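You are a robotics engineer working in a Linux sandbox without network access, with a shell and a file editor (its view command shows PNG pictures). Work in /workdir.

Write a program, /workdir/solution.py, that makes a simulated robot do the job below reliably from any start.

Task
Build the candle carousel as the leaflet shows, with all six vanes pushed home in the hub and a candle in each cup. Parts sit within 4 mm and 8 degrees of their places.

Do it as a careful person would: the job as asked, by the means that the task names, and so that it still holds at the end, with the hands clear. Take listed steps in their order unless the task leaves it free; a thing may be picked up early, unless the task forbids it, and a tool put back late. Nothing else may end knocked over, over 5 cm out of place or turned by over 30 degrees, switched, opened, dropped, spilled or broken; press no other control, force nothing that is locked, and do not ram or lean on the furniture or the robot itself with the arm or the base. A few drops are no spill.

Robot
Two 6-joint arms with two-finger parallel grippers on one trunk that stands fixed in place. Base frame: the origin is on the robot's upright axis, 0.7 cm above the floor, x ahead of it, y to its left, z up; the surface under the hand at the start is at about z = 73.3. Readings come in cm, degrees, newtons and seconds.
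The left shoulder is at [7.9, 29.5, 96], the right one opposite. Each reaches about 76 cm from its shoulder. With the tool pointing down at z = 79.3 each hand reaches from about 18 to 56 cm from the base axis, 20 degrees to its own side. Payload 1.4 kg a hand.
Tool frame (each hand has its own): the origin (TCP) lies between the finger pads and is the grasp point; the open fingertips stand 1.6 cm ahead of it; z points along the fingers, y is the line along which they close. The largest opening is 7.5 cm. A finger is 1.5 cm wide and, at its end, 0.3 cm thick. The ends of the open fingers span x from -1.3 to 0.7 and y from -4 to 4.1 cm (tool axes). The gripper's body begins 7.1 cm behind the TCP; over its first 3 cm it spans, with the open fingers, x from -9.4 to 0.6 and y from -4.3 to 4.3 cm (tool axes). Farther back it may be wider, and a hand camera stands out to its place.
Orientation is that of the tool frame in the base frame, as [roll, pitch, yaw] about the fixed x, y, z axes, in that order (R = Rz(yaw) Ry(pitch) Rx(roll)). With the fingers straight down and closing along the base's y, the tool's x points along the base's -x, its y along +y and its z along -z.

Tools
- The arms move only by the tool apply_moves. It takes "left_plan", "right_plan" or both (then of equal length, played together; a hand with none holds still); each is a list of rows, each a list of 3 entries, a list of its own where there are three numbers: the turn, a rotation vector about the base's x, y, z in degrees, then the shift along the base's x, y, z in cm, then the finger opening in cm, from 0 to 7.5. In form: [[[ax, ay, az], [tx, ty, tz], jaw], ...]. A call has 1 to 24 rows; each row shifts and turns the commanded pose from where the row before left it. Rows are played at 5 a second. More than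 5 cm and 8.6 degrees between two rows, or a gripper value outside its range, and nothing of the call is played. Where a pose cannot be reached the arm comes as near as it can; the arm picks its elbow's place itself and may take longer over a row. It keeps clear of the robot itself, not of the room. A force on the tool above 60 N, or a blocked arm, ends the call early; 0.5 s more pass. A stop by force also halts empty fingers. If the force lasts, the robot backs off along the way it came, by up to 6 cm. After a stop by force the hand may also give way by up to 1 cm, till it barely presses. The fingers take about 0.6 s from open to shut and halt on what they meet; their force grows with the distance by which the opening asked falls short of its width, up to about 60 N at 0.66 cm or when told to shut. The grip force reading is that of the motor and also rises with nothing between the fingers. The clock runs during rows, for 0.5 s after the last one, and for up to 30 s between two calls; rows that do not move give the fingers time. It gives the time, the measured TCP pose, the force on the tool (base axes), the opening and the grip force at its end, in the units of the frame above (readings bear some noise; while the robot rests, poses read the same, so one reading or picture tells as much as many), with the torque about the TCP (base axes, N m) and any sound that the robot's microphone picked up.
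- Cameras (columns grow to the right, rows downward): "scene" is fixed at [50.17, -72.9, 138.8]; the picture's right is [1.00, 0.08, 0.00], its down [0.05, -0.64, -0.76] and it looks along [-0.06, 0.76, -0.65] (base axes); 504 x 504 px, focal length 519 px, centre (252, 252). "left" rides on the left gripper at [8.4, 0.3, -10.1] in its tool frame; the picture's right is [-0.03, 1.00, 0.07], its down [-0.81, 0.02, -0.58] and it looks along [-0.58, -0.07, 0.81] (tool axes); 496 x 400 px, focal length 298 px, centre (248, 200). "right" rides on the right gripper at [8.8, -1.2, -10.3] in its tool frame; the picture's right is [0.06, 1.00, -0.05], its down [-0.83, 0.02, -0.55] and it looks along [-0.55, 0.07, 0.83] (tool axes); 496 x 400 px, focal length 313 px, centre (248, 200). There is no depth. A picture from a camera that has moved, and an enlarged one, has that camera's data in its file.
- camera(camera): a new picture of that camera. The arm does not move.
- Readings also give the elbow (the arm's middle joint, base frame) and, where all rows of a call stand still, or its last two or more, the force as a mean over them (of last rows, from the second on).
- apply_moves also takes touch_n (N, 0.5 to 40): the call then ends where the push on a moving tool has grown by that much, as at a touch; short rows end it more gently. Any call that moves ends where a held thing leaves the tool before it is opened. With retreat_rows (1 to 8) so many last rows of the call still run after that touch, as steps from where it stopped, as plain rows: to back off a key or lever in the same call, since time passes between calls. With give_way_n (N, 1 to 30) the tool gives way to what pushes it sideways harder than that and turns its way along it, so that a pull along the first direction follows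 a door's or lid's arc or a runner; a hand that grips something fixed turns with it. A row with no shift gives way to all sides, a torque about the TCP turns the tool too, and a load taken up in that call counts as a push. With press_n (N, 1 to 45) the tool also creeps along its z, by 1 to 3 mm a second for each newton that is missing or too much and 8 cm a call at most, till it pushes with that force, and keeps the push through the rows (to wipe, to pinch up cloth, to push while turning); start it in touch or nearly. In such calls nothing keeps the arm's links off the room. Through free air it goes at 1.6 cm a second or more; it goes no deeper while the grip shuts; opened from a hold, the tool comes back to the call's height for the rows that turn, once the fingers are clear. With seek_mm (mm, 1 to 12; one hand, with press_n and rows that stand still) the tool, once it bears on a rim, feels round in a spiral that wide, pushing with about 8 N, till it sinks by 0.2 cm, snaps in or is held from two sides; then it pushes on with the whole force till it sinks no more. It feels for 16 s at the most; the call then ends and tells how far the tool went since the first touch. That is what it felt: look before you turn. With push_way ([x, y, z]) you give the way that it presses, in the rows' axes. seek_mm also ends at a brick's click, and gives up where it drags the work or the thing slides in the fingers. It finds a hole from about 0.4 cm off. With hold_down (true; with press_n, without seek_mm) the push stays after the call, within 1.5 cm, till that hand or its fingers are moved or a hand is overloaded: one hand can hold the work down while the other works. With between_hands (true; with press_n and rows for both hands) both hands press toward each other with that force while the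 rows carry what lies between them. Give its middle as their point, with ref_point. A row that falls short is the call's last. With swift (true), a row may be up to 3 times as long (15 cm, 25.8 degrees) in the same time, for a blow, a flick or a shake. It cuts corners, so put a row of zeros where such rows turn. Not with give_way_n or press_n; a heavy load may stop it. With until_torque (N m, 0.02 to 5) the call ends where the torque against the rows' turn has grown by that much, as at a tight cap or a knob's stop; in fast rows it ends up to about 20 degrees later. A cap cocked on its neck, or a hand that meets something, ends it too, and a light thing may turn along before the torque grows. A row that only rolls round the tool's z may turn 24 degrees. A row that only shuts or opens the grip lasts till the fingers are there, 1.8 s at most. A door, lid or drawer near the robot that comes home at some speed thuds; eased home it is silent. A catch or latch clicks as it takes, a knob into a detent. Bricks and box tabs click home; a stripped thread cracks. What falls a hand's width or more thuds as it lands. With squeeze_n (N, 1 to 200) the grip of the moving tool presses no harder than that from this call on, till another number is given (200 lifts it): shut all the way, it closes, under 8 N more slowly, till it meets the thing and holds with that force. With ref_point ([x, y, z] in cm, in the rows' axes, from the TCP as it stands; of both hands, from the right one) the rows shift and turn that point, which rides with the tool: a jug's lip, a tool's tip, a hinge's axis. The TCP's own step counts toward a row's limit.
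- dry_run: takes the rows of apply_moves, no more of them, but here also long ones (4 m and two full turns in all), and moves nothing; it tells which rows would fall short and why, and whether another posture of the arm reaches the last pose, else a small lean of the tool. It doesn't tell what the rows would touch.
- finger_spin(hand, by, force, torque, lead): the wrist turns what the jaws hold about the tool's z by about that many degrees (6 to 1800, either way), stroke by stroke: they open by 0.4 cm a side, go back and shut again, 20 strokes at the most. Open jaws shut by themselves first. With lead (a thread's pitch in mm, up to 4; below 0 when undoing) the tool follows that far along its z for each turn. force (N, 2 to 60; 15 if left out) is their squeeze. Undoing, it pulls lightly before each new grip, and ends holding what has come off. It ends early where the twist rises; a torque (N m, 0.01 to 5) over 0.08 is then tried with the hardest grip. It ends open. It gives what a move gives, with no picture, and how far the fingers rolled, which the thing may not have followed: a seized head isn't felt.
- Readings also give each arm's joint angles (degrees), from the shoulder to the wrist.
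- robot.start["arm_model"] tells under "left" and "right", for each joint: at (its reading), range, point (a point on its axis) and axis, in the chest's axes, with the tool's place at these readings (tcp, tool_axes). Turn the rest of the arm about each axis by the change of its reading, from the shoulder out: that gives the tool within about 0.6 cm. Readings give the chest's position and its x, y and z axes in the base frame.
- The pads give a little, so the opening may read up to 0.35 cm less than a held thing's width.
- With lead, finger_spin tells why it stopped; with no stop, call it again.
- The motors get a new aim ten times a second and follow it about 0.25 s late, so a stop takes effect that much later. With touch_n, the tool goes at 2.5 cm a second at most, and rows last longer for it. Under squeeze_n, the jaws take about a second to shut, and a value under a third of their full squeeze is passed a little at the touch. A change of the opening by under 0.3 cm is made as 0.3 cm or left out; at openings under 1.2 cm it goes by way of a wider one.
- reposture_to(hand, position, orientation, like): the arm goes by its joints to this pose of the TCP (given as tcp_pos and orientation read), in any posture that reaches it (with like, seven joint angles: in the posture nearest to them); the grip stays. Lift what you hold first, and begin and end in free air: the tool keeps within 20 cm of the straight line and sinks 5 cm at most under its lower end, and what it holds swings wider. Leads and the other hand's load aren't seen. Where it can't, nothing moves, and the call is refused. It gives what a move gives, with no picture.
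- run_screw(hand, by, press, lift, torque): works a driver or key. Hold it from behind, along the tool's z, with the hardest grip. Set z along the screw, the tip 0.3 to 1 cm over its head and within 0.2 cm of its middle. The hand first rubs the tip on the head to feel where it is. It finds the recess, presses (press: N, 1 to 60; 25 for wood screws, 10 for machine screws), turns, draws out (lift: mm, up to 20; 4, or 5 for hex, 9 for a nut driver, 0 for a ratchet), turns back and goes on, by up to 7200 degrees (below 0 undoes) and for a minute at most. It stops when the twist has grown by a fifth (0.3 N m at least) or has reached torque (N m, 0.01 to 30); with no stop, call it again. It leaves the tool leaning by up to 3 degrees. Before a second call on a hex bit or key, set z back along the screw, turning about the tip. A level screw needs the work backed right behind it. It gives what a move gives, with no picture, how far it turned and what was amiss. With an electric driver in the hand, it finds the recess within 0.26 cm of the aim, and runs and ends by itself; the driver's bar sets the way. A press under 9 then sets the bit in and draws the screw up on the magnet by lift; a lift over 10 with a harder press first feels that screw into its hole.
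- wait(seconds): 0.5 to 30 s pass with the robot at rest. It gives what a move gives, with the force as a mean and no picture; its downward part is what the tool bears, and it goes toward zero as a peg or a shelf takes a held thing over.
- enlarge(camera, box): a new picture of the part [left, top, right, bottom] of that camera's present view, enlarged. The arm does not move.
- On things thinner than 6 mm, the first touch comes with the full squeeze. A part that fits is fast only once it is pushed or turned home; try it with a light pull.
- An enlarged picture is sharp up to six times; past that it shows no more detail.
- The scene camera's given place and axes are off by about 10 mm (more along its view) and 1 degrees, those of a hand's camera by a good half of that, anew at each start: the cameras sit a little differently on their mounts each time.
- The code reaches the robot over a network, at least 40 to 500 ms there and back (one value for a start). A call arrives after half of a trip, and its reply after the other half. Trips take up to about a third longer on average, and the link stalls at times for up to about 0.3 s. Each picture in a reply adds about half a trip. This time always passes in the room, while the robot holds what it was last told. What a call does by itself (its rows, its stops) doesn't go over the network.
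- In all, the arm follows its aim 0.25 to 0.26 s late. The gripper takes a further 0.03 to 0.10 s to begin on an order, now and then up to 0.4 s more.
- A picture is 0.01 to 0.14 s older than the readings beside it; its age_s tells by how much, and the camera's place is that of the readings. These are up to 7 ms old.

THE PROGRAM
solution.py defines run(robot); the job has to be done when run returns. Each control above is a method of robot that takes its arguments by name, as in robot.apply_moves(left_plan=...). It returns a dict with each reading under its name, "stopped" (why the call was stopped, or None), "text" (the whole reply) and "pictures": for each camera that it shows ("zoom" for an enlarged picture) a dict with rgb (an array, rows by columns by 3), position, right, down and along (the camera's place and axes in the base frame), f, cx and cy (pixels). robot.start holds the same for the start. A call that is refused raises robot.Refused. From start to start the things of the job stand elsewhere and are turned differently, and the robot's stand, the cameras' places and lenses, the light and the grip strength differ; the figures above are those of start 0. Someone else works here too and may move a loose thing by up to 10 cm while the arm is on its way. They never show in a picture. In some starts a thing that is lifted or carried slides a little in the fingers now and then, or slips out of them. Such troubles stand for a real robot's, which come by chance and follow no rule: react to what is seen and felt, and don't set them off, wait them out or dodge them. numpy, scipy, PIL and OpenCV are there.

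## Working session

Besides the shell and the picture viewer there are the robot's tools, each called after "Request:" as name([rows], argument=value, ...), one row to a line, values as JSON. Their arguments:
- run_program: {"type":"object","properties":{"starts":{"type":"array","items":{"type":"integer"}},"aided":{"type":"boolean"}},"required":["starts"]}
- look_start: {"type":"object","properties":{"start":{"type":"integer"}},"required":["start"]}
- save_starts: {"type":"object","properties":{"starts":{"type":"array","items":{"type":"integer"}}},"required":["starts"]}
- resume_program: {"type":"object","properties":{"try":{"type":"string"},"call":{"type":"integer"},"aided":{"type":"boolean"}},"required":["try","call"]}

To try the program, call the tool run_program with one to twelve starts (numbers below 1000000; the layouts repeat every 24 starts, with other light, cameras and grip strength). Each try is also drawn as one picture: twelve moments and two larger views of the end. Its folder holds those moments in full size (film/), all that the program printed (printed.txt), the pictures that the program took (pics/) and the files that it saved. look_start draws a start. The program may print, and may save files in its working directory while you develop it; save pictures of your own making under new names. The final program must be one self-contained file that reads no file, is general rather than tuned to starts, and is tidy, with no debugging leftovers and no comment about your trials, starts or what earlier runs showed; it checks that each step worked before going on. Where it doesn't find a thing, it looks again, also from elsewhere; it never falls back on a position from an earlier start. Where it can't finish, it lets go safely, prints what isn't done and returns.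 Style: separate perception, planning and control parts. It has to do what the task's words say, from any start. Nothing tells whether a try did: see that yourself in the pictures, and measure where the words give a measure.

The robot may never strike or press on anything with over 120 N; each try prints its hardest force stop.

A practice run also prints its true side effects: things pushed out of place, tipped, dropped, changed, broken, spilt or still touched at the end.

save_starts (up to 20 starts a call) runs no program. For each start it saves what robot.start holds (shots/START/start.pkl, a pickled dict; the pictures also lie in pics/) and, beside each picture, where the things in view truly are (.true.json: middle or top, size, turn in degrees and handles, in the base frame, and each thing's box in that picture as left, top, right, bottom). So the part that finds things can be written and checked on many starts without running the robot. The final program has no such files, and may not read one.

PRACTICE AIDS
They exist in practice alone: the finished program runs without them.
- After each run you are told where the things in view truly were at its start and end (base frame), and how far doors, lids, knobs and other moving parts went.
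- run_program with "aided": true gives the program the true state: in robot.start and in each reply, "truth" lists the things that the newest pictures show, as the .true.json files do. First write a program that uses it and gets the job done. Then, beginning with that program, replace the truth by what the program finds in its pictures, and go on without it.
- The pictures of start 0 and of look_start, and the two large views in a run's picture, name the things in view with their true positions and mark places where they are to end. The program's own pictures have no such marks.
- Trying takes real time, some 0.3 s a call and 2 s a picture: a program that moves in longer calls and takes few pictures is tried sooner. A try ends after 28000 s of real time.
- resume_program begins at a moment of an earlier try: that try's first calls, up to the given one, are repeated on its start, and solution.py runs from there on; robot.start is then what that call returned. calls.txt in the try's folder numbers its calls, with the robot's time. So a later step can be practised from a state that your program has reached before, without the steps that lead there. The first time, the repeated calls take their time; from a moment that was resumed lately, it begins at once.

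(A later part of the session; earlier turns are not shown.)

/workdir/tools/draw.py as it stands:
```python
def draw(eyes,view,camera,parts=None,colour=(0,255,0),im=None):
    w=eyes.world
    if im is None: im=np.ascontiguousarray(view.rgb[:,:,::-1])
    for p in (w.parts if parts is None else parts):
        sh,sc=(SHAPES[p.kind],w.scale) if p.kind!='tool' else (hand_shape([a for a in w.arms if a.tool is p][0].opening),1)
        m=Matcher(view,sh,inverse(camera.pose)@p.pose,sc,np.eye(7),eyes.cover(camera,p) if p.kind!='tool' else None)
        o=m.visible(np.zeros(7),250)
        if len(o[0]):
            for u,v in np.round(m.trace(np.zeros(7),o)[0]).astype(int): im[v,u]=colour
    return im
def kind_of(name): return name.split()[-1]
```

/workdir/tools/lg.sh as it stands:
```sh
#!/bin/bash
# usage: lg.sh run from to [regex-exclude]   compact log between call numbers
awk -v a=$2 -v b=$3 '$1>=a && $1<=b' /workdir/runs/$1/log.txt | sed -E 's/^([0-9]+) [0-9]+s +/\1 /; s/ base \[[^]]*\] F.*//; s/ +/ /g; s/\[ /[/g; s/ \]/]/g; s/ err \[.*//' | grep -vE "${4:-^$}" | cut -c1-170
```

```bash
cd /workdir && cat src/i_tasks.py
```

```text
def spins(axis, step):
    return np.array([turn(angle * axis) for angle in range(0, 360, step)])


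# The turns of a part that leave it just as well in its seat.
ROUND = spins(Z, 12)
SYMMETRIES = {"turntable": ROUND, "candle": ROUND, "post": ROUND, "hub": ROUND,
              "bridge": spins(Z, 180), "vane": spins(X, 180)}


@dataclass(eq=False)
class Seat:
    """Where a part belongs, at unit size: its pose on the host, how deep it goes in, the way in
    (in the part's axes), the kind of part that locks it there, and how far it can sway."""
    kind: str
    host: str
    local: np.ndarray
    depth: float
    way: np.ndarray
    lock: str = None
    sway: float = 0.03
    part: Frame = None
    presses: int = 0
    done: bool = False

    def home(self, world):
        return world.the(self.host).pose @ pose(self.local[:3, :3], world.scale * self.local[:3, 3])

    def direction(self, world):
        return self.home(world)[:3, :3] @ self.way

    def nearest(self, world, place):
        """Of the equally good poses in the seat, the one turned least from the given pose."""
        symmetries = SYMMETRIES[self.kind]
        homes = self.home(world) @ symmetries
        home = homes[length(rotvec(inverse(homes) @ place)).argmin()]
        return spun_like(home, place) if symmetries is ROUND else home

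    def errors(self, world, part):
        """How far a part is short of home, how far beside the way in, and how far askew."""
        error, way = gap(part.pose, self.nearest(world, part.pose)), self.direction(world)
        return np.array([error[:3] @ way, length(np.cross(error[:3], way)), length(error[3:])])

    def engages(self, world, part):
        return np.all(np.abs(self.errors(world, part)) < (min(self.depth, 1.3) - 0.2, 1.2, 15))

    def holds(self, world):
        return np.all(self.errors(world, self.part) < (0.3, 0.3 + 2 * self.sway, 7))

    def judge(self, world):
        """Note whether the part is home; one that yields to no more pressing is left as it is."""
        self.done = self.holds(world) or (self.presses > 2 and self.engages(world, self.part))

    def vacate(self):
        self.part, self.presses, self.done = None, 0, False

    def confine(self, world):
        """Take into the estimate that a part in the seat can only slide along its way in."""
        host, way = world.the(self.host), self.local[:3, :3] @ self.way
        across = np.eye(3) - np.outer(way, way)
        weights = block_diag(across / self.sway, across / 2.5)
        slopes = weights @ np.c_[np.eye(6), np.r_[-self.local[:3, 3], 0, 0, 0]]
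        error = gap(*inverse(host.pose) @ [self.part.pose, self.nearest(world, self.part.pose)])
        world.belief.absorb(self.part, host, slopes.T @ slopes, slopes.T @ weights @ error)


def leaflet():
    """The seats in the order of the leaflet."""
    foot = PLATE_TOP - POST_SHOULDERS[0]
    return [
        Seat("turntable", "base", shift(z=TURNTABLE_REST), PIN_TOP - TURNTABLE_REST, -Z, "bridge"),
        *(Seat("candle", "base", shift(*cup + CUP_FLOOR * Z), CUP_TOP - CUP_FLOOR, -Z)
          for cup in CUPS[[3, 1, 2, 0]]),
        *(Seat("post", "base", shift(x, 0, foot), POST_SHOULDERS[0], -Z, "bridge")
          for x in (POST_SPACING, -POST_SPACING)),
        Seat("bridge", "base", shift(z=foot + POST_SHOULDERS[1]), 5.5, -Z, "hub", 0.4),
        Seat("hub", "turntable", shift(z=SHAFT_TOP - HUB_BORE), HUB_BORE, -Z, "vane"),
        *(Seat("vane", "hub", side @ shift(HUB_FLAT - TENON, 0, HUB_THICKNESS / 2), TENON, -X)
          for side in spins(Z, 60)),
    ]


@dataclass(eq=False)
class Hold:
    """A way to pinch a part: the spot, the width there, how far the fingertips may reach past it,
    and the tool's least, best and greatest tilt. Unless `facing` turns it, the tool comes from
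    above and closes along y. A hold with `sides` of its own is not fit for seating the part."""
    spot: tuple
    width: float
    depths: tuple
    tilts: tuple
    cost: float = 0.0
    facing: np.ndarray = None
    sides: np.ndarray = None

    def grasps(self, kind, scale, plays=(2.2,)):
        least, best, most = self.tilts
        for depth, tilt in itertools.product(self.depths, range(least, most + 1, 5)):
            pinch = np.array([0.1 - 0.36 * depth, 0, 1.68 - 0.93 * depth])
            local = (SYMMETRIES[kind] if self.sides is None else self.sides) @ (
                pose(self.facing, scale * np.array(self.spot)) @ pointing(0, 0, tilt) @ shift(*-pinch))
            cost = (self.cost + min(((tilt - best) / 30)**2, abs(tilt - best) / 30)
                    + 4 * (max(self.depths) - depth))
            for play in plays:
                yield Grasp(self, local, pinch, scale * self.width, play, cost + 2 * (2.2 / play - 1))


@dataclass(eq=False)
class Grasp:
    """The tool's pose in a part's frame (a stack of poses until one is chosen), the pinched point
    of the tool, the width there, and by how much more the fingers are open before."""
    hold: Hold
    local: np.ndarray
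    pinch: np.ndarray
    width: float
    play: float
    cost: float

    @property
    def opening(self):
        return min(self.width + self.play, 7.5)


LOW = (0.2, 0.45, 0.9)
HOLDS = {
    "turntable": [Hold((0, 0, 15), 0.56, (1.2,), (-10, 20, 90)),
                  Hold((0, 0, 9), 1.44, (1.2,), (-110, 20, 110), 1)],
    "candle": [Hold((0, 0, 3.3), 1.74, (0.6, 1.2), (-60, 20, 70)),
               Hold((0, 0, 4.2), 1.74, (0.7,), (-70, 20, 70), 1.5),
               Hold((0, 0, 1), 1.74, (0.6,), (90, 180, 270), sides=ROUND)],
    "post": [Hold((0, 0, 13), 1.64, (0.6, 1.2), (-10, 20, 90)),
             Hold((0, 0, 8), 1.6, (0.6, 1.2), (-100, 20, 100), 2)],
    "bridge": [*(Hold((x, 0, 0.55), 2.49, LOW[:2], (-10, 20, 45), cost)
                 for x, cost in ((0, 0), (-3.5, 1), (3.5, 2))),
               *(Hold((x, -0.4, 0.55), 1.15, (1.2,), (-20, 10, 40), 0, rot(90 * X) @ rot(yaw * Z))
                 for x in (-3.3, 3.3) for yaw in (0, 180))],
    "hub": [Hold((0, 0, 3.83), 1.56, (0.7,), (-100, 20, 100)),
            Hold((0, 0, 1.13), 5, (1.2,), (-180, 180, 180), 1, rot(30 * Z), spins(Z, 60))],
    "vane": [Hold((9.4, 0, 0), 0.12, (1.2,), (5, 15, 25), 0, rot(117 * X) @ rot(90 * Y)),
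             *(Hold((0.6, 0, 0), 0.95, LOW[:2], (-25, 10, 45), 4, rot(yaw * Z), spins(X, 15))
               for yaw in (0, 180)),
             *(Hold((x, 0, 0), 1.25, LOW, tilts, cost, rot(yaw * Z), spins(X, 15))
               for x, yaw, tilts, cost in (
                   (2.3, 180, (-25, 5, 60), 0), (1.8, 180, (-25, 5, 45), 0.4),
                   (2.75, 180, (-25, 0, 60), 1), (3.2, 180, (-25, 0, 60), 5),
                   (2.3, 0, (10, 15, 60), 0.5), (1.8, 0, (-10, 15, 60), 0.8),
                   (2.75, 0, (30, 30, 60), 1)))],
}
# The mounted hub is steadied by two of its flats, between the vanes and near their plane.
STEADYING = Hold(1.05 * level(210) + 1.58 * Z, 5, (0.3,), (65, 65, 65), 0, rot(30 * Z), spins(Z, 60))
STROKES = (-14, 76)  # how far that hand can turn it in one go, backward and forward
RELAY_COST, STAGING_COST, DRAGGING_COST, CLEARING_COST = 4.0, 7.0, 16.0, 30.0


def staleness(world, tools):
    """A cost for tool poses like those that were already tried in vain for the present step."""
    cost = np.zeros(len(tools))
    for tried in world.tried:
        change = inverse(tried) @ tools
        cost += 2 * np.exp(-(length(change[:, :3, 3]) / 4)**2 - (length(rotvec(change)) / 25)**2)
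    return cost


def overhead(tools):
    """The direction nearest to straight up that lies between the fingers."""
    return unit(Z - tools[..., 2, 1:2] * tools[..., :3, 1])


def from_rests(world, tools, opening):
    """How far the fingertips keep from the rests that stand up from the board."""
    balls = hand_balls(round(opening, 1))
    tips = balls[balls[:, 2] > -1.5]
    return (world.from_board(apply(tools, tips[:, :3]) + 0.5 * Z) - tips[:, 3]).min(1)


def plan_pick(space, part, grasp):
    """The cost of picking a part up with one of a stack of grasps, and the best of them."""
    world, arm, tools = space.world, space.arm, part.pose @ grasp.local
    cost = 12 * tools[:, 2, 1]**2 + arm.awkwardness(arm.joints_for(shift(z=5) @ tools)) / 4
    cost = np.where(cost < 5, cost + staleness(world, tools), np.inf)
    cost -= 15 * np.minimum(world.from_board(apply(tools, hand_balls(0)[:20, :3])).min(1), 0)
    closing = [from_rests(world, tools, opening)
               for opening in np.linspace(grasp.opening, grasp.width, 3)]
    cost += (5 + 8 * len(world.tried)) * np.maximum(0.5 - closing[0], 0)
    cost += 80 * np.maximum(0.15 - np.min(closing, 0), 0)
    if part.kind == "vane":
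        cost += 8 * (grasp.local[:, 1, 1] * grasp.local[:, 2, 1])**2  # across the stem's corners
    strain = np.zeros(len(tools))
    for height in (0, 2.5, 5, 9):
        usable, above = np.isfinite(cost + strain), tools.copy()
        above[:, :3, 3] += height * overhead(tools)
        strain[usable] = np.maximum(strain[usable], space.strain(above[usable], -0.2) / (1 + height / 5))
    cost += strain
    return cost.min(), replace(grasp, local=grasp.local[cost.argmin()])


def plan_drag(world, arm, vane):
    """The cost of sliding a vane under the shut fingers to where it is easier to take, and of
    taking it there; how the fingers are set on it; and the slide."""
    space, wide = (Space(world, arm, opening, None, [vane]) for opening in (0.3, 4.5))
    cloud = world.points(vane, SHAPES["vane"].cloud)
    grasps = [grasp for hold in HOLDS["vane"] if hold.spot[0] == 2.3
              for grasp in replace(hold, depths=LOW[:1], tilts=(15, 15, 15)).grasps(
                  "vane", world.scale, (3.2,))]
    tools = np.array([pointing(spot, arm.bearing(spot) + yaw, tilt) @ shift(*-FINGERTIP)
                      for spot in world.points(vane, (2.5 * X, 5 * X)) - 0.2 * Z
                      for yaw, tilt in block(range(-90, 91, 30), (5, 20, 35))])

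    def leeway(slide):
        return min(world.from_board(cloud + slide + 0.3 * Z).min(),
                   space.tree.query(cloud + slide)[0].min() - 0.5, 0.1)

    def taking(slide):
        slid = Frame("vane", None, shift(*slide) @ vane.pose)
        return min(plan_pick(wide, slid, grasp)[0] for grasp in grasps)

    setting, best = space.strain(tools, 0.2) + 4 * staleness(world, tools), (np.inf, pose(), None)
    for slide in np.vstack([far * level(np.arange(0, 360, 20)) for far in (3, 5)]):
        if all(leeway(share * slide) > leeway(0) - 0.08 for share in np.linspace(0.1, 1, 8)):
            cost = setting + space.strain(shift(*slide) @ tools, 0.2)
            cost = cost / 4 + max(taking(0.7 * slide), taking(slide)) + length(slide) / 3
            if cost.min() < best[0]:
                best = cost.min(), tools[cost.argmin()], slide
    return best[0], Grasp(None, inverse(vane.pose) @ best[1], FINGERTIP, 0.3, 0, 0), best[2]


def plan_home(world, arm, part, grasp, seat):
    """The cost of seating a part from above with a grasp, and the part's best pose in the seat."""
    space = Space(world, arm, grasp.width + 1.2, None, [part])
    homes = seat.home(world) @ SYMMETRIES[part.kind]
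    tools, cost = homes @ grasp.local, np.zeros(len(homes))
    least = 0.2 if part.parent is arm.tool else 0.6
    for stage in (shift(z=seat.depth + 1.5) @ tools, tools, tools @ shift(z=-4)):
        usable = np.isfinite(cost)
        cost[usable] = np.maximum(cost[usable], 1.5 * space.strain(stage[usable], least))
    return cost.min(), homes[(cost + staleness(world, tools)).argmin()]


@dataclass
class Station:
    """Tool poses for pushing a vane in: where its hand waits, and where the other holds the hub;
    and the heading of the socket between them."""
    standby: np.ndarray
    steady: np.ndarray
    facing: float


def plan_station(world, arm, grasp):
    """The cost of pushing a vane home with a grasp, and the station at which both arms' joints
    give least under that push."""
    holder, centre = world.other(arm), world.the("hub").pose[:3, 3]
    steadying = next(STEADYING.grasps("hub", world.scale)).local[0 if arm.outward < 0 else -1]
    socket = world.scale * np.array([HUB_FLAT, 0, HUB_THICKNESS / 2])
    best = np.inf, None
    for facing, twin in itertools.product(arm.outward * np.arange(90, 166, 5), SYMMETRIES["vane"]):
        hub = pose(rot(facing * Z), centre)
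        pushing, steady = hub @ shift(*socket) @ twin @ grasp.local, hub @ steadying
        standby, cost = shift(*4 * level(facing) + 5 * Z) @ pushing, 0.0
        for each, tool in ((arm, pushing), (arm, standby), (holder, steady)):
            q = each.joints_for(tool)
            give = deflection(each, q, apply(inverse(tool) @ hub, socket), 40 * level(facing))
            cost += each.awkwardness(q) / 2 + (np.abs(give).max() / 20)**4
        approaches = [turn(holder.outward * angle * Z, centre) @ steady @ shift(z=-5) for angle in STROKES]
        cost += holder.awkwardness(holder.joints_for(np.array(approaches))).max() / 2
        cost += 0.3 * (pushing[2, 0] < 0)
        if cost < best[0]:
            best = cost, Station(standby, steady, facing)
    return best


def plan_stroke(world, holder, station, seats):
    """The grasp on the hub and the turn toward the station that bring one of the seats round to
    it, or else nearer; and that seat, if any."""
    hub, grasp = world.the("hub"), next(STEADYING.grasps("hub", world.scale))
    strokes = []
    for local in grasp.local:
        angle = wrap(heading(station.steady[:3, 1]) - heading((hub.pose @ local)[:3, 1]))
        if STROKES[0] < -holder.outward * angle < STROKES[1]:
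            come = [seat for seat in seats
                    if abs(wrap(heading(-seat.direction(world)) + angle - station.facing)) < 20]
            strokes.append((replace(grasp, local=local), angle, next(iter(come), None)))
    return min(strokes, key=lambda stroke: abs(stroke[1]) if stroke[2] else 360 - abs(stroke[1]))


def plan_meeting(world, giver, part, given, grasp, margin):
    """Where one hand, holding a part as `given`, can pass it to the other with a margin between
    them: the giver's posture and the taker's grasp, or None."""
    taker, height = world.other(giver), world.board.pose[2, 3]
    sides = grasp.local[::len(grasp.local) // 10 + 1]
    own, other = giver.hand(given.opening), taker.hand(grasp.opening)
    sides = sides[spacing(apply(given.local, own[:, :3]), own[:, 3],
                          apply(sides, other[:, :3]), other[:, 3]) > margin]
    if not len(sides):
        return None
    places = np.array([shift(*at) for at in block((28, 36, 44), range(-24, 25, 12), (13, 22, 32))])
    tools = np.vstack(places[:, None] @ [
        pointing(height * Z, -giver.outward * yaw, tilt) @ turn(spin * Z)
        for yaw, tilt, spin in block(range(0, 121, 30), (15, 35, 55, 80), range(0, 360, 20))])
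    q = giver.joints_for(tools)
    tools, q = tools[giver.room(q) > 10], q[giver.room(q) > 10]
    p, back = (taker.joints_for(tools[:, None] @ inverse(given.local) @ sides @ shift(z=-step))
               for step in (0, 5))
    cost = giver.awkwardness(q) + travel(q - giver.q) / 40 + (tools[:, 2, 3] - height) / 15
    cost = (cost + staleness(world, tools))[:, None] + np.maximum(taker.awkwardness(p), taker.awkwardness(back))
    cost += travel(p - taker.q) / 40
    order = np.argsort(cost.ravel())[:min(np.isfinite(cost).sum(), 1500)]
    i, k = np.unravel_index(order, cost.shape)
    apart = np.flatnonzero(spacing(*giver.guard(q[i]), *taker.guard(p[i, k])) > 3.5)
    spaces = Space(world, giver, given.opening, None), Space(world, taker, grasp.opening, None, [part])
    for n in apart[:300]:
        postures = q[i[n], None], np.array([p[i[n], k[n]], back[i[n], k[n]]])
        if all(space.clearance(some).min() > 2 for space, some in zip(spaces, postures)):
            return q[i[n]], replace(grasp, local=sides[k[n]])
    return None


@dataclass
class Fetch:
    """Which hand takes which part how, and the grasps with which the other is to take it over.
    A staged part is only put down: where the other hand reaches it, or out of the way.
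    With a slide, it is only dragged that far."""
    cost: float
    part: Frame
    arm: Arm
    grasp: Grasp
    relay: Grasp = None
    staged: bool = False
    slide: np.ndarray = None


def cheapest(options):
    """The best plan. Each option yields ever higher bounds on its cost, and at last its plan."""
    queue = [(next(option), n, option) for n, option in enumerate(options)]
    heapq.heapify(queue)
    while queue and np.isfinite(queue[0][0]):
        _, n, option = queue[0]
        outcome = next(option)
        if not np.isscalar(outcome):
            return outcome
        heapq.heapreplace(queue, (outcome, n, option))
    return None


def plan_fetch(world, parts, seat):
    """The cheapest way to get one of the parts into a hand that can seat it, or None."""
    vanes = seat.kind == "vane"
    spaces = cache(lambda arm, opening: Space(world, arm, opening, None))
    picks = cache(lambda arm, part, grasp: plan_pick(spaces(arm, grasp.opening), part, grasp))
    urgency = cache(lambda part: vanes * overhang(world, part.pose[:3, 3]))

    def seating(arm, part, grasp):
        if vanes:
            return plan_station(world, arm, grasp)[0]
        return plan_home(world, arm, part, grasp, seat)[0]

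    @cache
    def taking_over(arm, grasp):
        return seating(arm, parts[0], replace(grasp, local=grasp.local[0]))

    def option(part, arm, grasp, relay):
        held = part.parent is arm.tool
        cost = grasp.cost + (RELAY_COST + relay.cost if relay else 0) - urgency(part)
        yield cost
        if relay:
            cost += taking_over(world.other(arm), relay)
            yield cost
        if not held:
            more, grasp = picks(arm, part, grasp)
            cost += more
            yield cost
        if not relay:
            cost += seating(arm, part, grasp)
        elif not plan_meeting(world, arm, part, grasp, relay, 1.0):
            yield cost + 3
            cost += 3 if plan_meeting(world, arm, part, grasp, relay, 0.3) else np.inf
        yield cost
        yield Fetch(cost, part, arm, grasp, relay)

    def moving(part, arm, grasp, cost):
        # A post is put down lying, which takes a grasp from its side.
        cost += grasp.cost + 10 * (part.kind == "post") * abs(grasp.local[0, 2, 2])
        yield cost
        more, grasp = picks(arm, part, grasp)
        yield cost + more
        yield Fetch(cost + more, part, arm, grasp, staged=True)

    def staging(part, arm, grasp):
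        cost = STAGING_COST * (2 if vanes else 1) - urgency(part)
        yield cost
        yield from moving(part, arm, grasp,
                          cost + min(taking_over(world.other(arm), relay) for relay in relays))

    def dragging(part, arm):
        cost = DRAGGING_COST + RELAY_COST - urgency(part)
        yield cost
        more, grasp, slide = plan_drag(world, arm, part)
        yield cost + more
        yield Fetch(cost + more, part, arm, grasp, slide=slide)

    starts = [(part, arm, replace(arm.grasp, local=inverse(part.local)))
              for part in parts for arm in world.arms if part.parent is arm.tool]
    starts = starts or [start for part in parts for start in pickings(world, part)]
    relays = [grasp for hold in HOLDS[seat.kind] if hold.sides is None and not seat.part
              for grasp in hold.grasps(seat.kind, world.scale) if grasp.cost < 3]
    options = [option(part, arm, grasp, relay) for part, arm, grasp in starts
               for relay in relays + [None] * (grasp.hold.sides is None)]
    options += [staging(part, arm, grasp) for part, arm, grasp in starts
                if part.parent is world.board
                and (vanes or remoteness(world.other(arm), world.middle(part)) > 3)]
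    options += [dragging(part, arm) for part in parts for arm in world.arms
                if vanes and part.parent is world.board]
    for part, other in itertools.product(parts, world.loose()):
        apart = length((world.middle(part) - world.middle(other))[:2])
        if part.parent is world.board and other not in parts and apart < 10:
            options += [moving(*start, CLEARING_COST + apart) for start in pickings(world, other)]
    return cheapest(options)


def pickings(world, part):
    """All ways for either arm to take hold of a part that lies about."""
    return [(part, arm, grasp) for hold in HOLDS[part.kind]
            for grasp in hold.grasps(part.kind, world.scale, (2.2, 1.3, 0.7)) for arm in world.arms]


def remoteness(arm, points):
    """By how much points on the board lie beyond an arm's easy reach."""
    return np.maximum(length((points - arm.kinematics.shoulder)[..., :2]) - 52, 0)


def overhang(world, points):
    """How much mounted vanes will hinder a hand at points on the board."""
    return 2.5 * np.maximum(25 - length((points - world.base.pose[:3, 3])[..., :2]), 0)


def plan_rest(world, arm, part):
    """A tool pose that sets a held part on a free place of the board, where it is easily taken."""
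    space, shape = Space(world, arm, arm.opening + 1.5, None), SHAPES[part.kind]
    spots = apply(world.board.pose, block(range(-32, 33, 3), (-14, -10, -6, -2), (0.1,)))
    unfit = np.maximum(shape.radius + 3 - space.tree.query(spots)[0], 0) + remoteness(arm, spots) / 2
    unfit += (overhang(world, spots) if part.kind == "vane" else remoteness(world.other(arm), spots)) / 2
    twins = SYMMETRIES[part.kind][::len(SYMMETRIES[part.kind]) // 8 + 1]
    tools, costs = [], []
    for yaw, lean in block(range(0, 360, 30), (0, -25, -45, 90)):
        rotation = rot(yaw * Z) @ rot((lean + 90 * (part.kind == "post")) * Y)
        foot = world.scale * np.r_[(rotation @ shape.middle)[:2], (shape.corners @ rotation[2]).min()]
        for twin, n in itertools.product(twins, np.argsort(unfit)[:10]):
            tools.append(pose(rotation, spots[n] - foot) @ twin @ inverse(part.local))
            costs.append(abs(lean) / 5 + unfit[n])
    costs += space.strain(np.array(tools), 0.3)
    if not np.isfinite(costs.min()):
        raise Trouble(f"there is no place to put the {part.kind} down")
    return tools[costs.argmin()]
```

```bash
cd /workdir && cat src/i_plan.py src/g_world.py
```

```text
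# ----------------------------------------------------------------------------------------
# Planning: clearances, routes, viewpoints and grasps.
# ----------------------------------------------------------------------------------------

MAST_RADIUS = 6.0


class Trouble(Exception):
    """A step did not work out."""


class NoWay(Trouble):
    """A move was not made, as something is in its way."""


class Space:
    """What one arm, with whatever it holds, has to keep clear of.

    `beside` is the other arm's posture, or None if that arm will make way."""

    def __init__(self, world, arm, opening, beside, without=()):
        self.world, self.arm, self.opening = world, arm, opening
        held, other = world.held_by(arm), world.other(arm)
        clouds = [world.points(part, SHAPES[part.kind].cloud) for part in world.parts
                  if part is not held and part not in without]
        self.guard = None if beside is None else other.guard(beside)
        if beside is not None:
            centres, radii = other.balls(beside, other.opening)
            clouds += [centres + np.outer(radii, way) for way in unit(block(*[(-1, 0, 1)] * 3))]
        self.tree = cKDTree(np.vstack(clouds))
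        self.load = np.zeros((0, 3))
        if held and held not in without:
            self.load = apply(held.local, world.scale * thinned(SHAPES[held.kind].cloud, 0.8))

    def clearance(self, q):
        """Three gaps for each posture: to things, to the table's level and to the other arm."""
        world = self.world
        centres, radii = self.arm.balls(q, self.opening)
        centres = np.concatenate([centres, apply(self.arm.tool_at(q), self.load)], -2)
        radii = np.r_[radii, np.zeros(len(self.load))]
        heights = apply(inverse(world.board.pose), centres)[..., 2] - radii
        gaps = world.from_board(centres) + 0.45 * (radii < 1)  # fingers may all but touch it
        gaps = np.minimum(gaps, length(centres[..., :2]) - MAST_RADIUS)
        for which, reach in ((radii < 1.5, 3.5), (radii >= 1.5, 8)):
            gaps[:, which] = np.minimum(gaps[:, which],
                                        self.tree.query(centres[:, which], 1, 0.03, 2, reach)[0])
        things = ((gaps - radii) * np.where(radii < 1.5, 1, 0.7)).min(1)
        things = np.minimum(things, self.arm.from_trunk(q))
        apart = spacing(*self.arm.guard(q), *self.guard) if self.guard else np.full(len(q), 9.0)
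        return np.minimum(np.c_[things, heights.min(1) / 3.5, apart / 2], 2.3)

    def strain(self, tools, least=0.5):
        """A cost for each tool pose: infinite where it is out of reach or touches something."""
        q = self.arm.joints_for(tools)
        cost, gaps = self.arm.awkwardness(q), np.zeros((len(q), 3))
        lowest = apply(tools, [(-9, 0, -7), self.arm.camera.local[:3, 3]])[..., 2].min(1)
        hopeful = np.isfinite(cost) & (lowest > self.world.board.pose[2, 3])
        if hopeful.any():
            gaps[hopeful] = self.clearance(q[hopeful])
        gaps = np.minimum(gaps[:, 0], gaps[:, 2] + 0.3)
        near, close, grazing = (np.maximum(bound - gaps, 0) for bound in (1.3, 0.5, 0.2))
        return np.where(hopeful & (gaps > least), cost + 4 * near**2 + 20 * close + 150 * grazing, np.inf)

    def _waypoints(self, start, goal):
        kinematics, nodes = self.arm.kinematics, [start, goal]
        for share, up, back in itertools.product((0, 1, 0.3, 0.7), (0, 3, 7, 12, 19, 27, 36),
                                                 (0, 4, 10, 18, 28)):
            q = start + share * (goal - start)
            nodes.append(kinematics.solve(shift(*up * Z - back * level(q[0])) @ kinematics.forward(q)))
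        low, high = kinematics.limits.T
        return np.vstack([nodes[:2], np.clip(nodes[2:], low + (4, 4, 20, 4, 4, 4), high - 4)])

    def route(self, goal, margin=2.0):
        """Postures that lead from the present one to the goal, away from all things."""
        if self.arm.room(goal) < 0:
            raise Trouble(f"the {self.arm.side} arm does not reach")
        nodes = self._waypoints(self.arm.q, goal)
        ends = self.clearance(nodes[:2])

        def passable(q):
            ramp = ends - 0.15 * abs(ends) - 0.25 + 0.1 * travel(q[:, None] - nodes[:2])[..., None]
            return np.all(self.clearance(q) > np.minimum(ramp.min(1), margin), 1)

        usable = passable(nodes) | (np.arange(len(nodes)) < 2)
        cost = (travel(nodes[:, None] - nodes) + 2) * np.outer(usable, usable)
        checked = set()
        for _ in range(600):
            before = dijkstra(cost, indices=1, return_predecessors=True)[1]
            if before[0] < 0:
                break
            way = [0]
            while way[-1] != 1:
                way.append(before[way[-1]])
            for a, b in set(zip(way, way[1:])) - checked:
                checked.add((a, b))
                if not all(passable(np.linspace(nodes[a], nodes[b], int(cost[a, b] / step) + 3)[1:-1])
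                           .all() for step in (6, 1)):
                    cost[[a, b]] *= 1.03
                    cost[:, [a, b]] *= 1.03
                    cost[a, b] = cost[b, a] = 0
            if cost[way[:-1], way[1:]].all():
                return nodes[way[1:]]
        if margin > 0.25:
            return self.route(goal, margin / 2.2)
        raise NoWay(f"the {self.arm.side} arm finds no free way")


def travel(change):
    """Roughly how far the hand moves when the joints change by so much."""
    change = np.asarray(change)
    return length(np.concatenate([change[..., [0, 4, 5]] * (0.8, 0.35, 0.2),
                                  np.cumsum(change[..., 1:4], -1) * 0.45], -1))


def viewpoint(world, arm, target, aside, elevation, distance, spots=(), screens=()):
    """A free posture from which the hand's camera sees the target about as asked, if possible
    with none of the screens before any of the spots; or None."""
    changes = block((0, -15, 15, -35, 35), (0, -10, 10, -22, 22), (0, -5, 5, 11, 18))
    tools, eye = [], arm.camera.local[:3, 3]
    for yaw, down, far in changes + (arm.bearing(target) + aside, elevation, distance):
        sight = pointing(target, yaw, 90 - down)[:3, 2]
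        tools.append(pointing(target - far * sight, yaw, 66 - down) @ shift(*-eye))
    tools, space = np.array(tools), Space(world, arm, 7.5, world.other(arm).q)
    q = arm.joints_for(tools)
    cost = space.strain(tools, 2.0) + length(changes / (15, 10, 5))
    cost += np.maximum(8 - spacing(*arm.guard(q), *space.guard), 0) / 2
    for spot in spots:
        cost += 2 * np.any([world.screens(frame, spot, apply(tools, eye)) for frame in screens], 0)
    return q[cost.argmin()] if np.isfinite(cost.min()) else None


def parked(arm):
    return arm.kinematics.solve(pointing((26, 55 * arm.outward, 106), 50 * arm.outward, 25))


def crowded(world, arm, q):
    """Whether the other arm stands in the way of any of some postures."""
    other = world.other(arm)
    return (np.any(spacing(*arm.guard(q), *other.guard(other.q)) < 4)
            or np.any(spacing(*arm.balls(q, 7.5), *other.balls(other.q, other.opening)) < 3))


class Arm:
    """What is known of one arm: its readings, its frames and the room that it takes up."""

    SIGNS = {"left": (-1, 1, 1, 1, 1, -1), "right": (1, 1, 1, 1, -1, 1)}
    PLAY = np.array([0.15, 0.09, 0.03, 0, 0, 0])
    STIFFNESS = np.array([8000, 8000, 8000, 1000, 1000, 700]) * np.radians(1)**2
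    SAG = (0.1, 0.1, 0.1, 0.25, 0.25, 0.25)
    TRUNK_CORNER = (19.7, 36.0, 88.1)

    def __init__(self, side, start, belief):
        self.side, self.belief = side, belief
        self.kinematics = Kinematics(start["arm_model"][side], np.array(start["chest position"]))
        self.q, self.opening = self._joints(start), start[f"{side}_grip_width"]
        self.outward = np.sign(self.kinematics.shoulder[1])
        self.flex = np.zeros(6)
        self.grasp = None
        stand = belief.add(Frame("stand", None, pose()), (0.7, 0.7, 0.7, 0.2, 0.2, 0))
        self.linkage = belief.add(Linkage(stand, self.kinematics, self.q), (1, 2, 2, 3, 2, 3))
        self.tool = belief.add(Frame("tool", self.linkage, pose()), self.SAG)
        told = Rotation.from_euler("xyz", start[f"{side}_orientation"], degrees=True).as_matrix()
        mount = inverse(pose(told, start[f"{side}_tcp_pos"])) @ camera_pose(start["pictures"][side])
        self.camera = belief.add(Frame(side, self.tool, mount), (0.7, 0.7, 0.7, 0.5, 0.5, 0.5))

    def _joints(self, reply):
        angles = np.array(reply[f"{self.side}_joint angles"])[[0, 1, 3, 4, 5, 6]]
        return (angles - (0, 0, 0, 0, 90, 0)) * self.SIGNS[self.side]

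    def read(self, reply):
        q = self._joints(reply)
        self.belief.fade(self.tool, pose(), self.SAG, np.exp(-0.03 - length(q - self.q) / 50))
        self.q, self.opening = q, reply[f"{self.side}_grip_width"]
        self.linkage.q = np.clip(self.linkage.q, q - self.flex - self.PLAY, q - self.flex + self.PLAY)
        self.linkage.correct(0)

    def tool_at(self, q):
        """Where the tool truly is at the given readings."""
        link = self.linkage
        return link.parent.pose @ self.kinematics.forward(q + link.offsets) @ self.tool.local

    def joints_for(self, tool):
        """The readings at which the tool truly has the given pose."""
        link = self.linkage
        ideal = inverse(link.parent.pose) @ tool @ inverse(self.tool.local)
        return self.kinematics.solve(ideal) - link.offsets

    def room(self, q):
        """Degrees left before a joint's limit or the stretched elbow."""
        room = self.kinematics.room(q)
        return np.minimum(room.min(-1), (room[..., 2] - 8) / 2)

    def awkwardness(self, q):
        """A cost for each posture, infinite where it is out of reach."""
        room = self.room(q)
        cost = (np.maximum(14 - room, 0) / 7)**2 + (q[..., 4] / 70)**2 + (q[..., 5] / 150)**2
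        cost += (np.maximum(48 - q[..., 2], 0) / 10)**2  # a nearly straight arm is hard to steer
        return np.where(room > 3, cost, np.inf)

    def bearing(self, point):
        return heading(point - self.kinematics.shoulder)

    def hand(self, opening):
        """Balls (centre and radius) that stand for the gripper and its camera."""
        eye = self.camera.local[:3, 3]
        stalk = [(*at, 1.0) for at in spaced((0, 0, -11), eye, 2)]
        return np.vstack([hand_balls(round(opening, 1)), (*eye + (0.6, 0, -0.8), 1.8), *stalk])

    def balls(self, q, opening):
        """Centres and radii of balls that stand for the whole arm."""
        hand = self.hand(opening)
        joints = self.kinematics.chain(q + self.linkage.offsets)
        links = [b + (a - b) * share for a, b, count in zip(joints, joints[1:], (7, 1, 7, 2, 1))
                 for share in np.arange(count) / count]
        centres = [apply(self.tool_at(q), hand[:, :3]),
                   apply(self.linkage.parent.pose, np.stack(links, -2))]
        return np.concatenate(centres, -2), np.r_[hand[:, 3], np.full(len(links), 4.5)]

    def guard(self, q):
        """Centres and radii of the zones that the robot itself keeps free of the other arm."""
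        _, elbow, _, pitch, wrist, motor, tool = self.kinematics.chain(q)
        hand = apply(tool, [self.camera.local[:3, 3], (-4.4, 0, -10)])
        links = np.stack([elbow, (elbow + pitch) / 2, pitch, wrist, motor], -2)
        return np.concatenate([links, hand], -2), np.array([7, 7, 7.8, 5, 4.5, 2.5, 4.5])

    def from_trunk(self, q):
        """How far the wrist and the hand are from the box that the robot guards round its trunk."""
        *_, pitch, wrist, motor, tool = self.kinematics.chain(q)
        hand = apply(tool, [self.camera.local[:3, 3], (0, 0, 0), (-5.2, 0, -6.7)])
        points = np.concatenate([np.stack([pitch, wrist, motor], -2), hand], -2)
        points[..., 1] = np.abs(points[..., 1])
        beyond = points - self.TRUNK_CORNER
        gaps = length(np.maximum(beyond, 0)) + np.minimum(beyond.max(-1), 0)
        return (gaps - (0.7, 0.7, 0.7, 0, 0.4, 2.7)).min(-1)


def deflection(arm, q, point, force):
    """How far each joint must be led, in degrees, for a point of the tool to exert a force."""
    return arm.kinematics.jacobian(q + arm.linkage.offsets, point)[:3].T @ force / arm.STIFFNESS


def spacing(centres, radii, other_centres, other_radii):
    """The least gap between two sets of balls."""
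    distances = length(centres[..., :, None, :] - other_centres[..., None, :, :])
    return (distances - radii[:, None] - other_radii).min((-2, -1))


class World:
    """The arms, the fixed camera, the board and the parts whose places are known."""

    def __init__(self, start):
        self.belief = Belief()
        self.arms = [Arm(side, start, self.belief) for side in ("left", "right")]
        self.overview = self.belief.add(
            Frame("scene", None, camera_pose(start["pictures"]["scene"])), (1.3, 1.3, 1.8, 1, 1, 1))
        self.board = self.base = None
        self.parts = []
        self.tried = []

    @property
    def scale(self):
        return self.belief.scale

    def other(self, arm):
        return self.arms[arm is self.arms[0]]

    def of_kind(self, kind):
        return [part for part in self.parts if part.kind == kind]

    def the(self, kind):
        return self.of_kind(kind)[0]

    def loose(self, kind=None):
        """The parts that lie about."""
        return [part for part in self.parts
                if part.parent is self.board and part is not self.base and kind in (None, part.kind)]

    def forget(self, part):
        for child in [other for other in self.parts if other.parent is part]:
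            self.forget(child)
        self.parts.remove(part)
        self.belief.remove(part)

    def held_by(self, arm):
        return next((part for part in self.parts if part.parent is arm.tool), None)

    def model(self, frame):
        """The shape of a part or a tool, and its size."""
        for arm in self.arms:
            if frame is arm.tool:
                return hand_shape(round(arm.opening, 1)), 1.0
        return SHAPES[frame.kind], self.scale

    def points(self, frame, points):
        """Points of the unit-sized model, in the room."""
        return apply(frame.pose, self.model(frame)[1] * np.asarray(points))

    def middle(self, part):
        return self.points(part, SHAPES[part.kind].middle)

    def from_board(self, points):
        """The distance of points from the board and all that is fixed, negative inside."""
        on_board = apply(inverse(self.board.pose), points)
        return self.scale * SHAPES["board"].distance(on_board / self.scale)

    def rules_out(self, part):
        """Whether a part would lie off the table, or within a cup, whose rim looks like a candle."""
        on_board, on_base = (apply(inverse(frame.pose), self.middle(part)) / self.scale
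                             for frame in (self.board, self.base))
        in_cup = length((on_base - CUPS)[:, :2]).min() < 1.5 and on_base[2] < CUP_TOP + 0.6
        return in_cup or on_board[1] < TABLE_EDGE

    def screens(self, frame, spot, eyes):
        """For each eye, whether a part or a tool stands between it and a spot, or nearly so."""
        (shape, scale), inward = self.model(frame), inverse(frame.pose)
        return shape.hides(apply(inward, eyes) / scale, apply(inward, spot) / scale, 0.6)
```

```bash
cd /workdir && tools/lg.sh 036_start247 1174 1222 | cut -c1-220 | head -120; ls runs/036_start247/ck; cat tools/common.py; cat /tmp/c.py
```

```text
1174 CHECKPOINT before vane scale 1.0062
1174 PLAN 33.0 right relay None 24.2s
1176 glide right 2 [40.36 -25.34 82.06] q [7. 31. 101. 42. -0. 2.]
1177 see right vane True q0.85 n234 s6 [-0.3 0.25 0.09 0.35 -0.57 -2.17]
1179 glide right 1 [40.53 -25.66 78.73] q [8. 36. 103. 37. -2. 2.]
1180 regain right vane False from 0.71 
1180 see right vane True q0.83 n209 s30 [-0.31 0.12 -0.09 -0.14 -0.08 0.26]
1181 steer 1 True 1.3->0.9 [-0.19 -0.09 0.1 1.02 0.77 -0.11]
1183 glide right 1 [40.88 -25.59 78.03] q [7. 36. 103. 35. -2. 2.]
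1183 * tool grasping [0.18 0.2 0.78 -0.03 -0.62 -0.]
1185 glide right 1 [41.76 -30.39 77.31] q [0. 38. 102. 34. -0. -6.]
1187 glide right 1 [41.55 -30.7 83.35] q [0. 32. 97. 46. -1. -6.]
1188 grip 5 5.03 0.1
1189 regain right vane False from 0.30 
1189 see right vane False q0.34 n233 s8 [1.83 0.58 -0.86 -8.08 0.38 9.91]
1189 TROUBLE the vane has not slid as it should ['step', 'fit_vane', 'fetch', 'drag']
1189 CHECKPOINT stock scale 1.0059
1189 FORGET vane [41.63 -31.35 75.79]
1190 see scene board True q0.99 n254 s1 [0. -0. 0.01 -0. -0.01 -0.03]
1191 see scene base True q0.91 n175 s0 [0. -0. 0. -0. -0.01 -0.03]
1195 see scene base True q0.76 n176 s0 [0. -0. 0. 0. 0.01 0.03]
1195 see scene vane True q0.85 n244 s3 [0.03 0. 0.02 0.04 0.04 -0.22]
1195 discover scene 15 missing ['vane']
1195 see scene board True q0.99 n254 s2 [0.01 -0.01 0.02 0. -0.01 -0.05]
1199 glide left 1 [24.18 54.49 105.75] q [51. -1. 88. 68. -0. 1.]
1201 glide right 1 [34.14 -30.6 99.22] q [-2. 13. 87. 79. 0. 3.]
1202 see right base True q0.87 n141 s6 [-0.13 -0.63 0.15 0.39 -0.18 -0.43]
1202 see right vane True q0.94 n54 s0 [0.02 0.06 -0.01 -0.14 0. -0.12]
1202 see right vane True q0.81 n70 s0 [-0.1 0.02 0.15 -0.37 0.68 -1.72]
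1203 regain right vane False 
1203 FORGET vane [71.19 33.88 75.79]
1203 vet right vane False [0.5, 0.28]
1203 see right vane True q0.84 n73 s1 [-0.14 0.41 -0.13 0.28 -0.44 4.01]
1204 regain right vane False 
1204 FORGET vane [63.55 27.24 76.81]
1204 vet right vane False lying [0.49, 0.32]
1204 see right vane True q0.87 n49 s1 [0.05 0.18 -0.14 2.68 5.64 -2.11]
1205 regain right vane False 
1205 FORGET vane [66.32 31.55 76.4]
1205 vet right vane False [0.54, 0.38]
1205 see right vane True q0.77 n224 s0 [0. -0.01 0.03 0.24 0.11 -0.06]
1206 regain right vane True [-0.1 -0.03 0.19 -0.7 1. -0.32]
1206 vet right vane True [0.94, 0.44]
1206 discover right 16 missing []
1206 see right board True q0.92 n206 s1 [0.01 -0.01 0.03 0. 0.06 -0.08]
1206 CHECKPOINT before vane scale 1.0061
1206 PLAN 20.5 right relay (9.4, 0, 0) 23.3s
1206 TAKE right vane [41.13 -26.7 75.96] cost 5.5 tilt 3 yaw 70 [0.6 0. 0.] [-0.06 0. 1.26]
1208 glide right 1 [43.46 -22.07 81.98] q [16. 41. 85. 56. 1. -52.]
1209 see right vane True q0.85 n151 s3 [0.02 -0.25 -0.26 0.29 1.03 0.93]
1211 glide right 1 [42.88 -22.3 78.57] q [15. 45. 87. 52. 2. -52.]
1212 see right vane True q0.85 n169 s19 [0.14 0.15 0.14 0.04 0.46 -0.2]
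1212 steer 0 True 0.5->0.5 [-0. 0.1 0.14 -0.24 0.07 0.25]
1214 glide right 1 [42.89 -22.27 77.08] q [16. 47. 88. 49. 2. -52.]
1214 steer 0 True 0.9->0.9 [-0.01 0.04 0.14 0.05 0.25 0.02]
1215 regain right vane False from 0.75 
1215 see right vane True q0.86 n167 s26 [-0.12 -0.16 -0.14 -0.06 -0.21 0.17]
1216 steer 1 True 1.1->0.7 [-0.05 -0.04 0.08 0.58 0.61 -0.27]
1216 * tool grasping [0.04 0.05 -0.08 -0.58 -0.61 0.27]
1217 grip 0 1.29 36.9
1217 TROUBLE the fingers did not close on the vane ['step', 'fit_vane', 'fetch', 'pick_up', '<lambda>', 'close_on']
1217 CHECKPOINT stock scale 1.0061
1218 grip 2.89 2.89 0.0
1220 glide right 1 [43.11 -22.24 81.95] q [16. 42. 83. 58. 1. -52.]
1221 see scene board True q0.99 n239 s0 [0. -0. 0.01 -0. -0.01 -0.02]
1222 see scene base True q0.89 n175 s0 [-0. 0. 0. 0. -0.01 -0.02]
1222 CHECKPOINT before vane scale 1.0061
1222 PLAN 21.5 right relay (9.4, 0, 0) 25.1s
1222 TAKE right vane [41.09 -26.98 76.03] cost 5.9 tilt 24 yaw 70 [2.75 0. 0.] [0.03 0. 1.49]
1174.pkl
1189.pkl
1206.pkl
1217.pkl
1222.pkl
1337.pkl
1364.pkl
1367.pkl
1370.pkl
1379.pkl
1382.pkl
disc1195.pkl
disc1202.pkl
m1189_vane.pkl
import glob,sys,pickle,json,time
for _f in sorted(glob.glob('/workdir/src/*.py')): exec(compile(open(_f).read(),_f,'exec'))
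sys.path.insert(0,'/workdir/tools'); from mont import mont
np.set_printoptions(precision=2,suppress=True,linewidth=200)
exec(open('/workdir/tools/draw.py').read())

import types
_m=types.ModuleType('sol'); _m.__dict__.update(globals()); _m.getproxy=lambda: None; sys.modules['sol']=_m
def load(run,call=None):
    f='/workdir/runs/%s/ck/%04d.pkl'%(run,call) if call is not None else sorted(glob.glob('/workdir/runs/%s/ck/0*.pkl'%run))[0]
    j=pickle.load(open(f,'rb'))[0]; j.eyes.lenses={k:View(v) for k,v in j.eyes.lenses.items()}; return j
def loadm(f):
    pk,v=pickle.load(open(f,'rb')); w,cam,part=pickle.loads(pk); v['rgb']=cv2.imdecode(v['png'],1); e=Eyes.__new__(Eyes); e.world=w
    return e,View(v),cam,part
def loadd(f):
    w,v,cam,a,k=pickle.load(open(f,'rb')); e=Eyes.__new__(Eyes); e.world=w
    return e,View(v),cam
exec(open('/workdir/tools/common.py').read())
ims=[]
for run,c,at in (('034_start259',1246,(55,-30)),('034_start247',1174,(40,-26)),('034_start255',1329,(26,-9)),('034_start247',1174,(65,-15))):
    j=load(run,c); w=j.world; v=min(w.loose('vane'),key=lambda p:length(w.middle(p)[:2]-at)); w.tried.clear()
    t=time.time(); p=plan_fetch(w,[v],j.next_seat()); T=v.pose@p.grasp.local
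    print(run,p.cost,p.arm.side,p.staged,p.slide,p.grasp.hold and p.grasp.hold.spot,p.grasp.play,angle_between(T[:3,2],-Z),time.time()-t)
    B=inverse(w.board.pose); cen=apply(B,v.pose[:3,3]+3*v.pose[:3,0]); S=24; im=np.full((400,400,3),255,np.uint8)
    px=lambda p:(int(200+S*(p[0]-cen[0])),int(200-S*(p[1]-cen[1])))
    for at in block((17.13, 31.1), (-11.49, -2.83, 5.82), (0,)):
        cv2.rectangle(im,px(w.scale*(at+(-2.8,-.41,0))),px(w.scale*(at+(2.8,.41,0))),(0,60,120),-1)
    for q in apply(B,w.points(v,SHAPES['vane'].cloud)): cv2.circle(im,px(q),1,(0,170,200),-1)
    hb=hand_balls(round(p.grasp.opening,1))
    for q,r in zip(apply(B@T,hb[:,:3]),hb[:,3]):
        if q[2]<2.2: cv2.circle(im,px(q),int(r*S),(0,0,255) if q[2]<1.6 else (200,150,150),1)
    ims.append(im)
cv2.imwrite('/tmp/m.png',np.hstack(ims))
```

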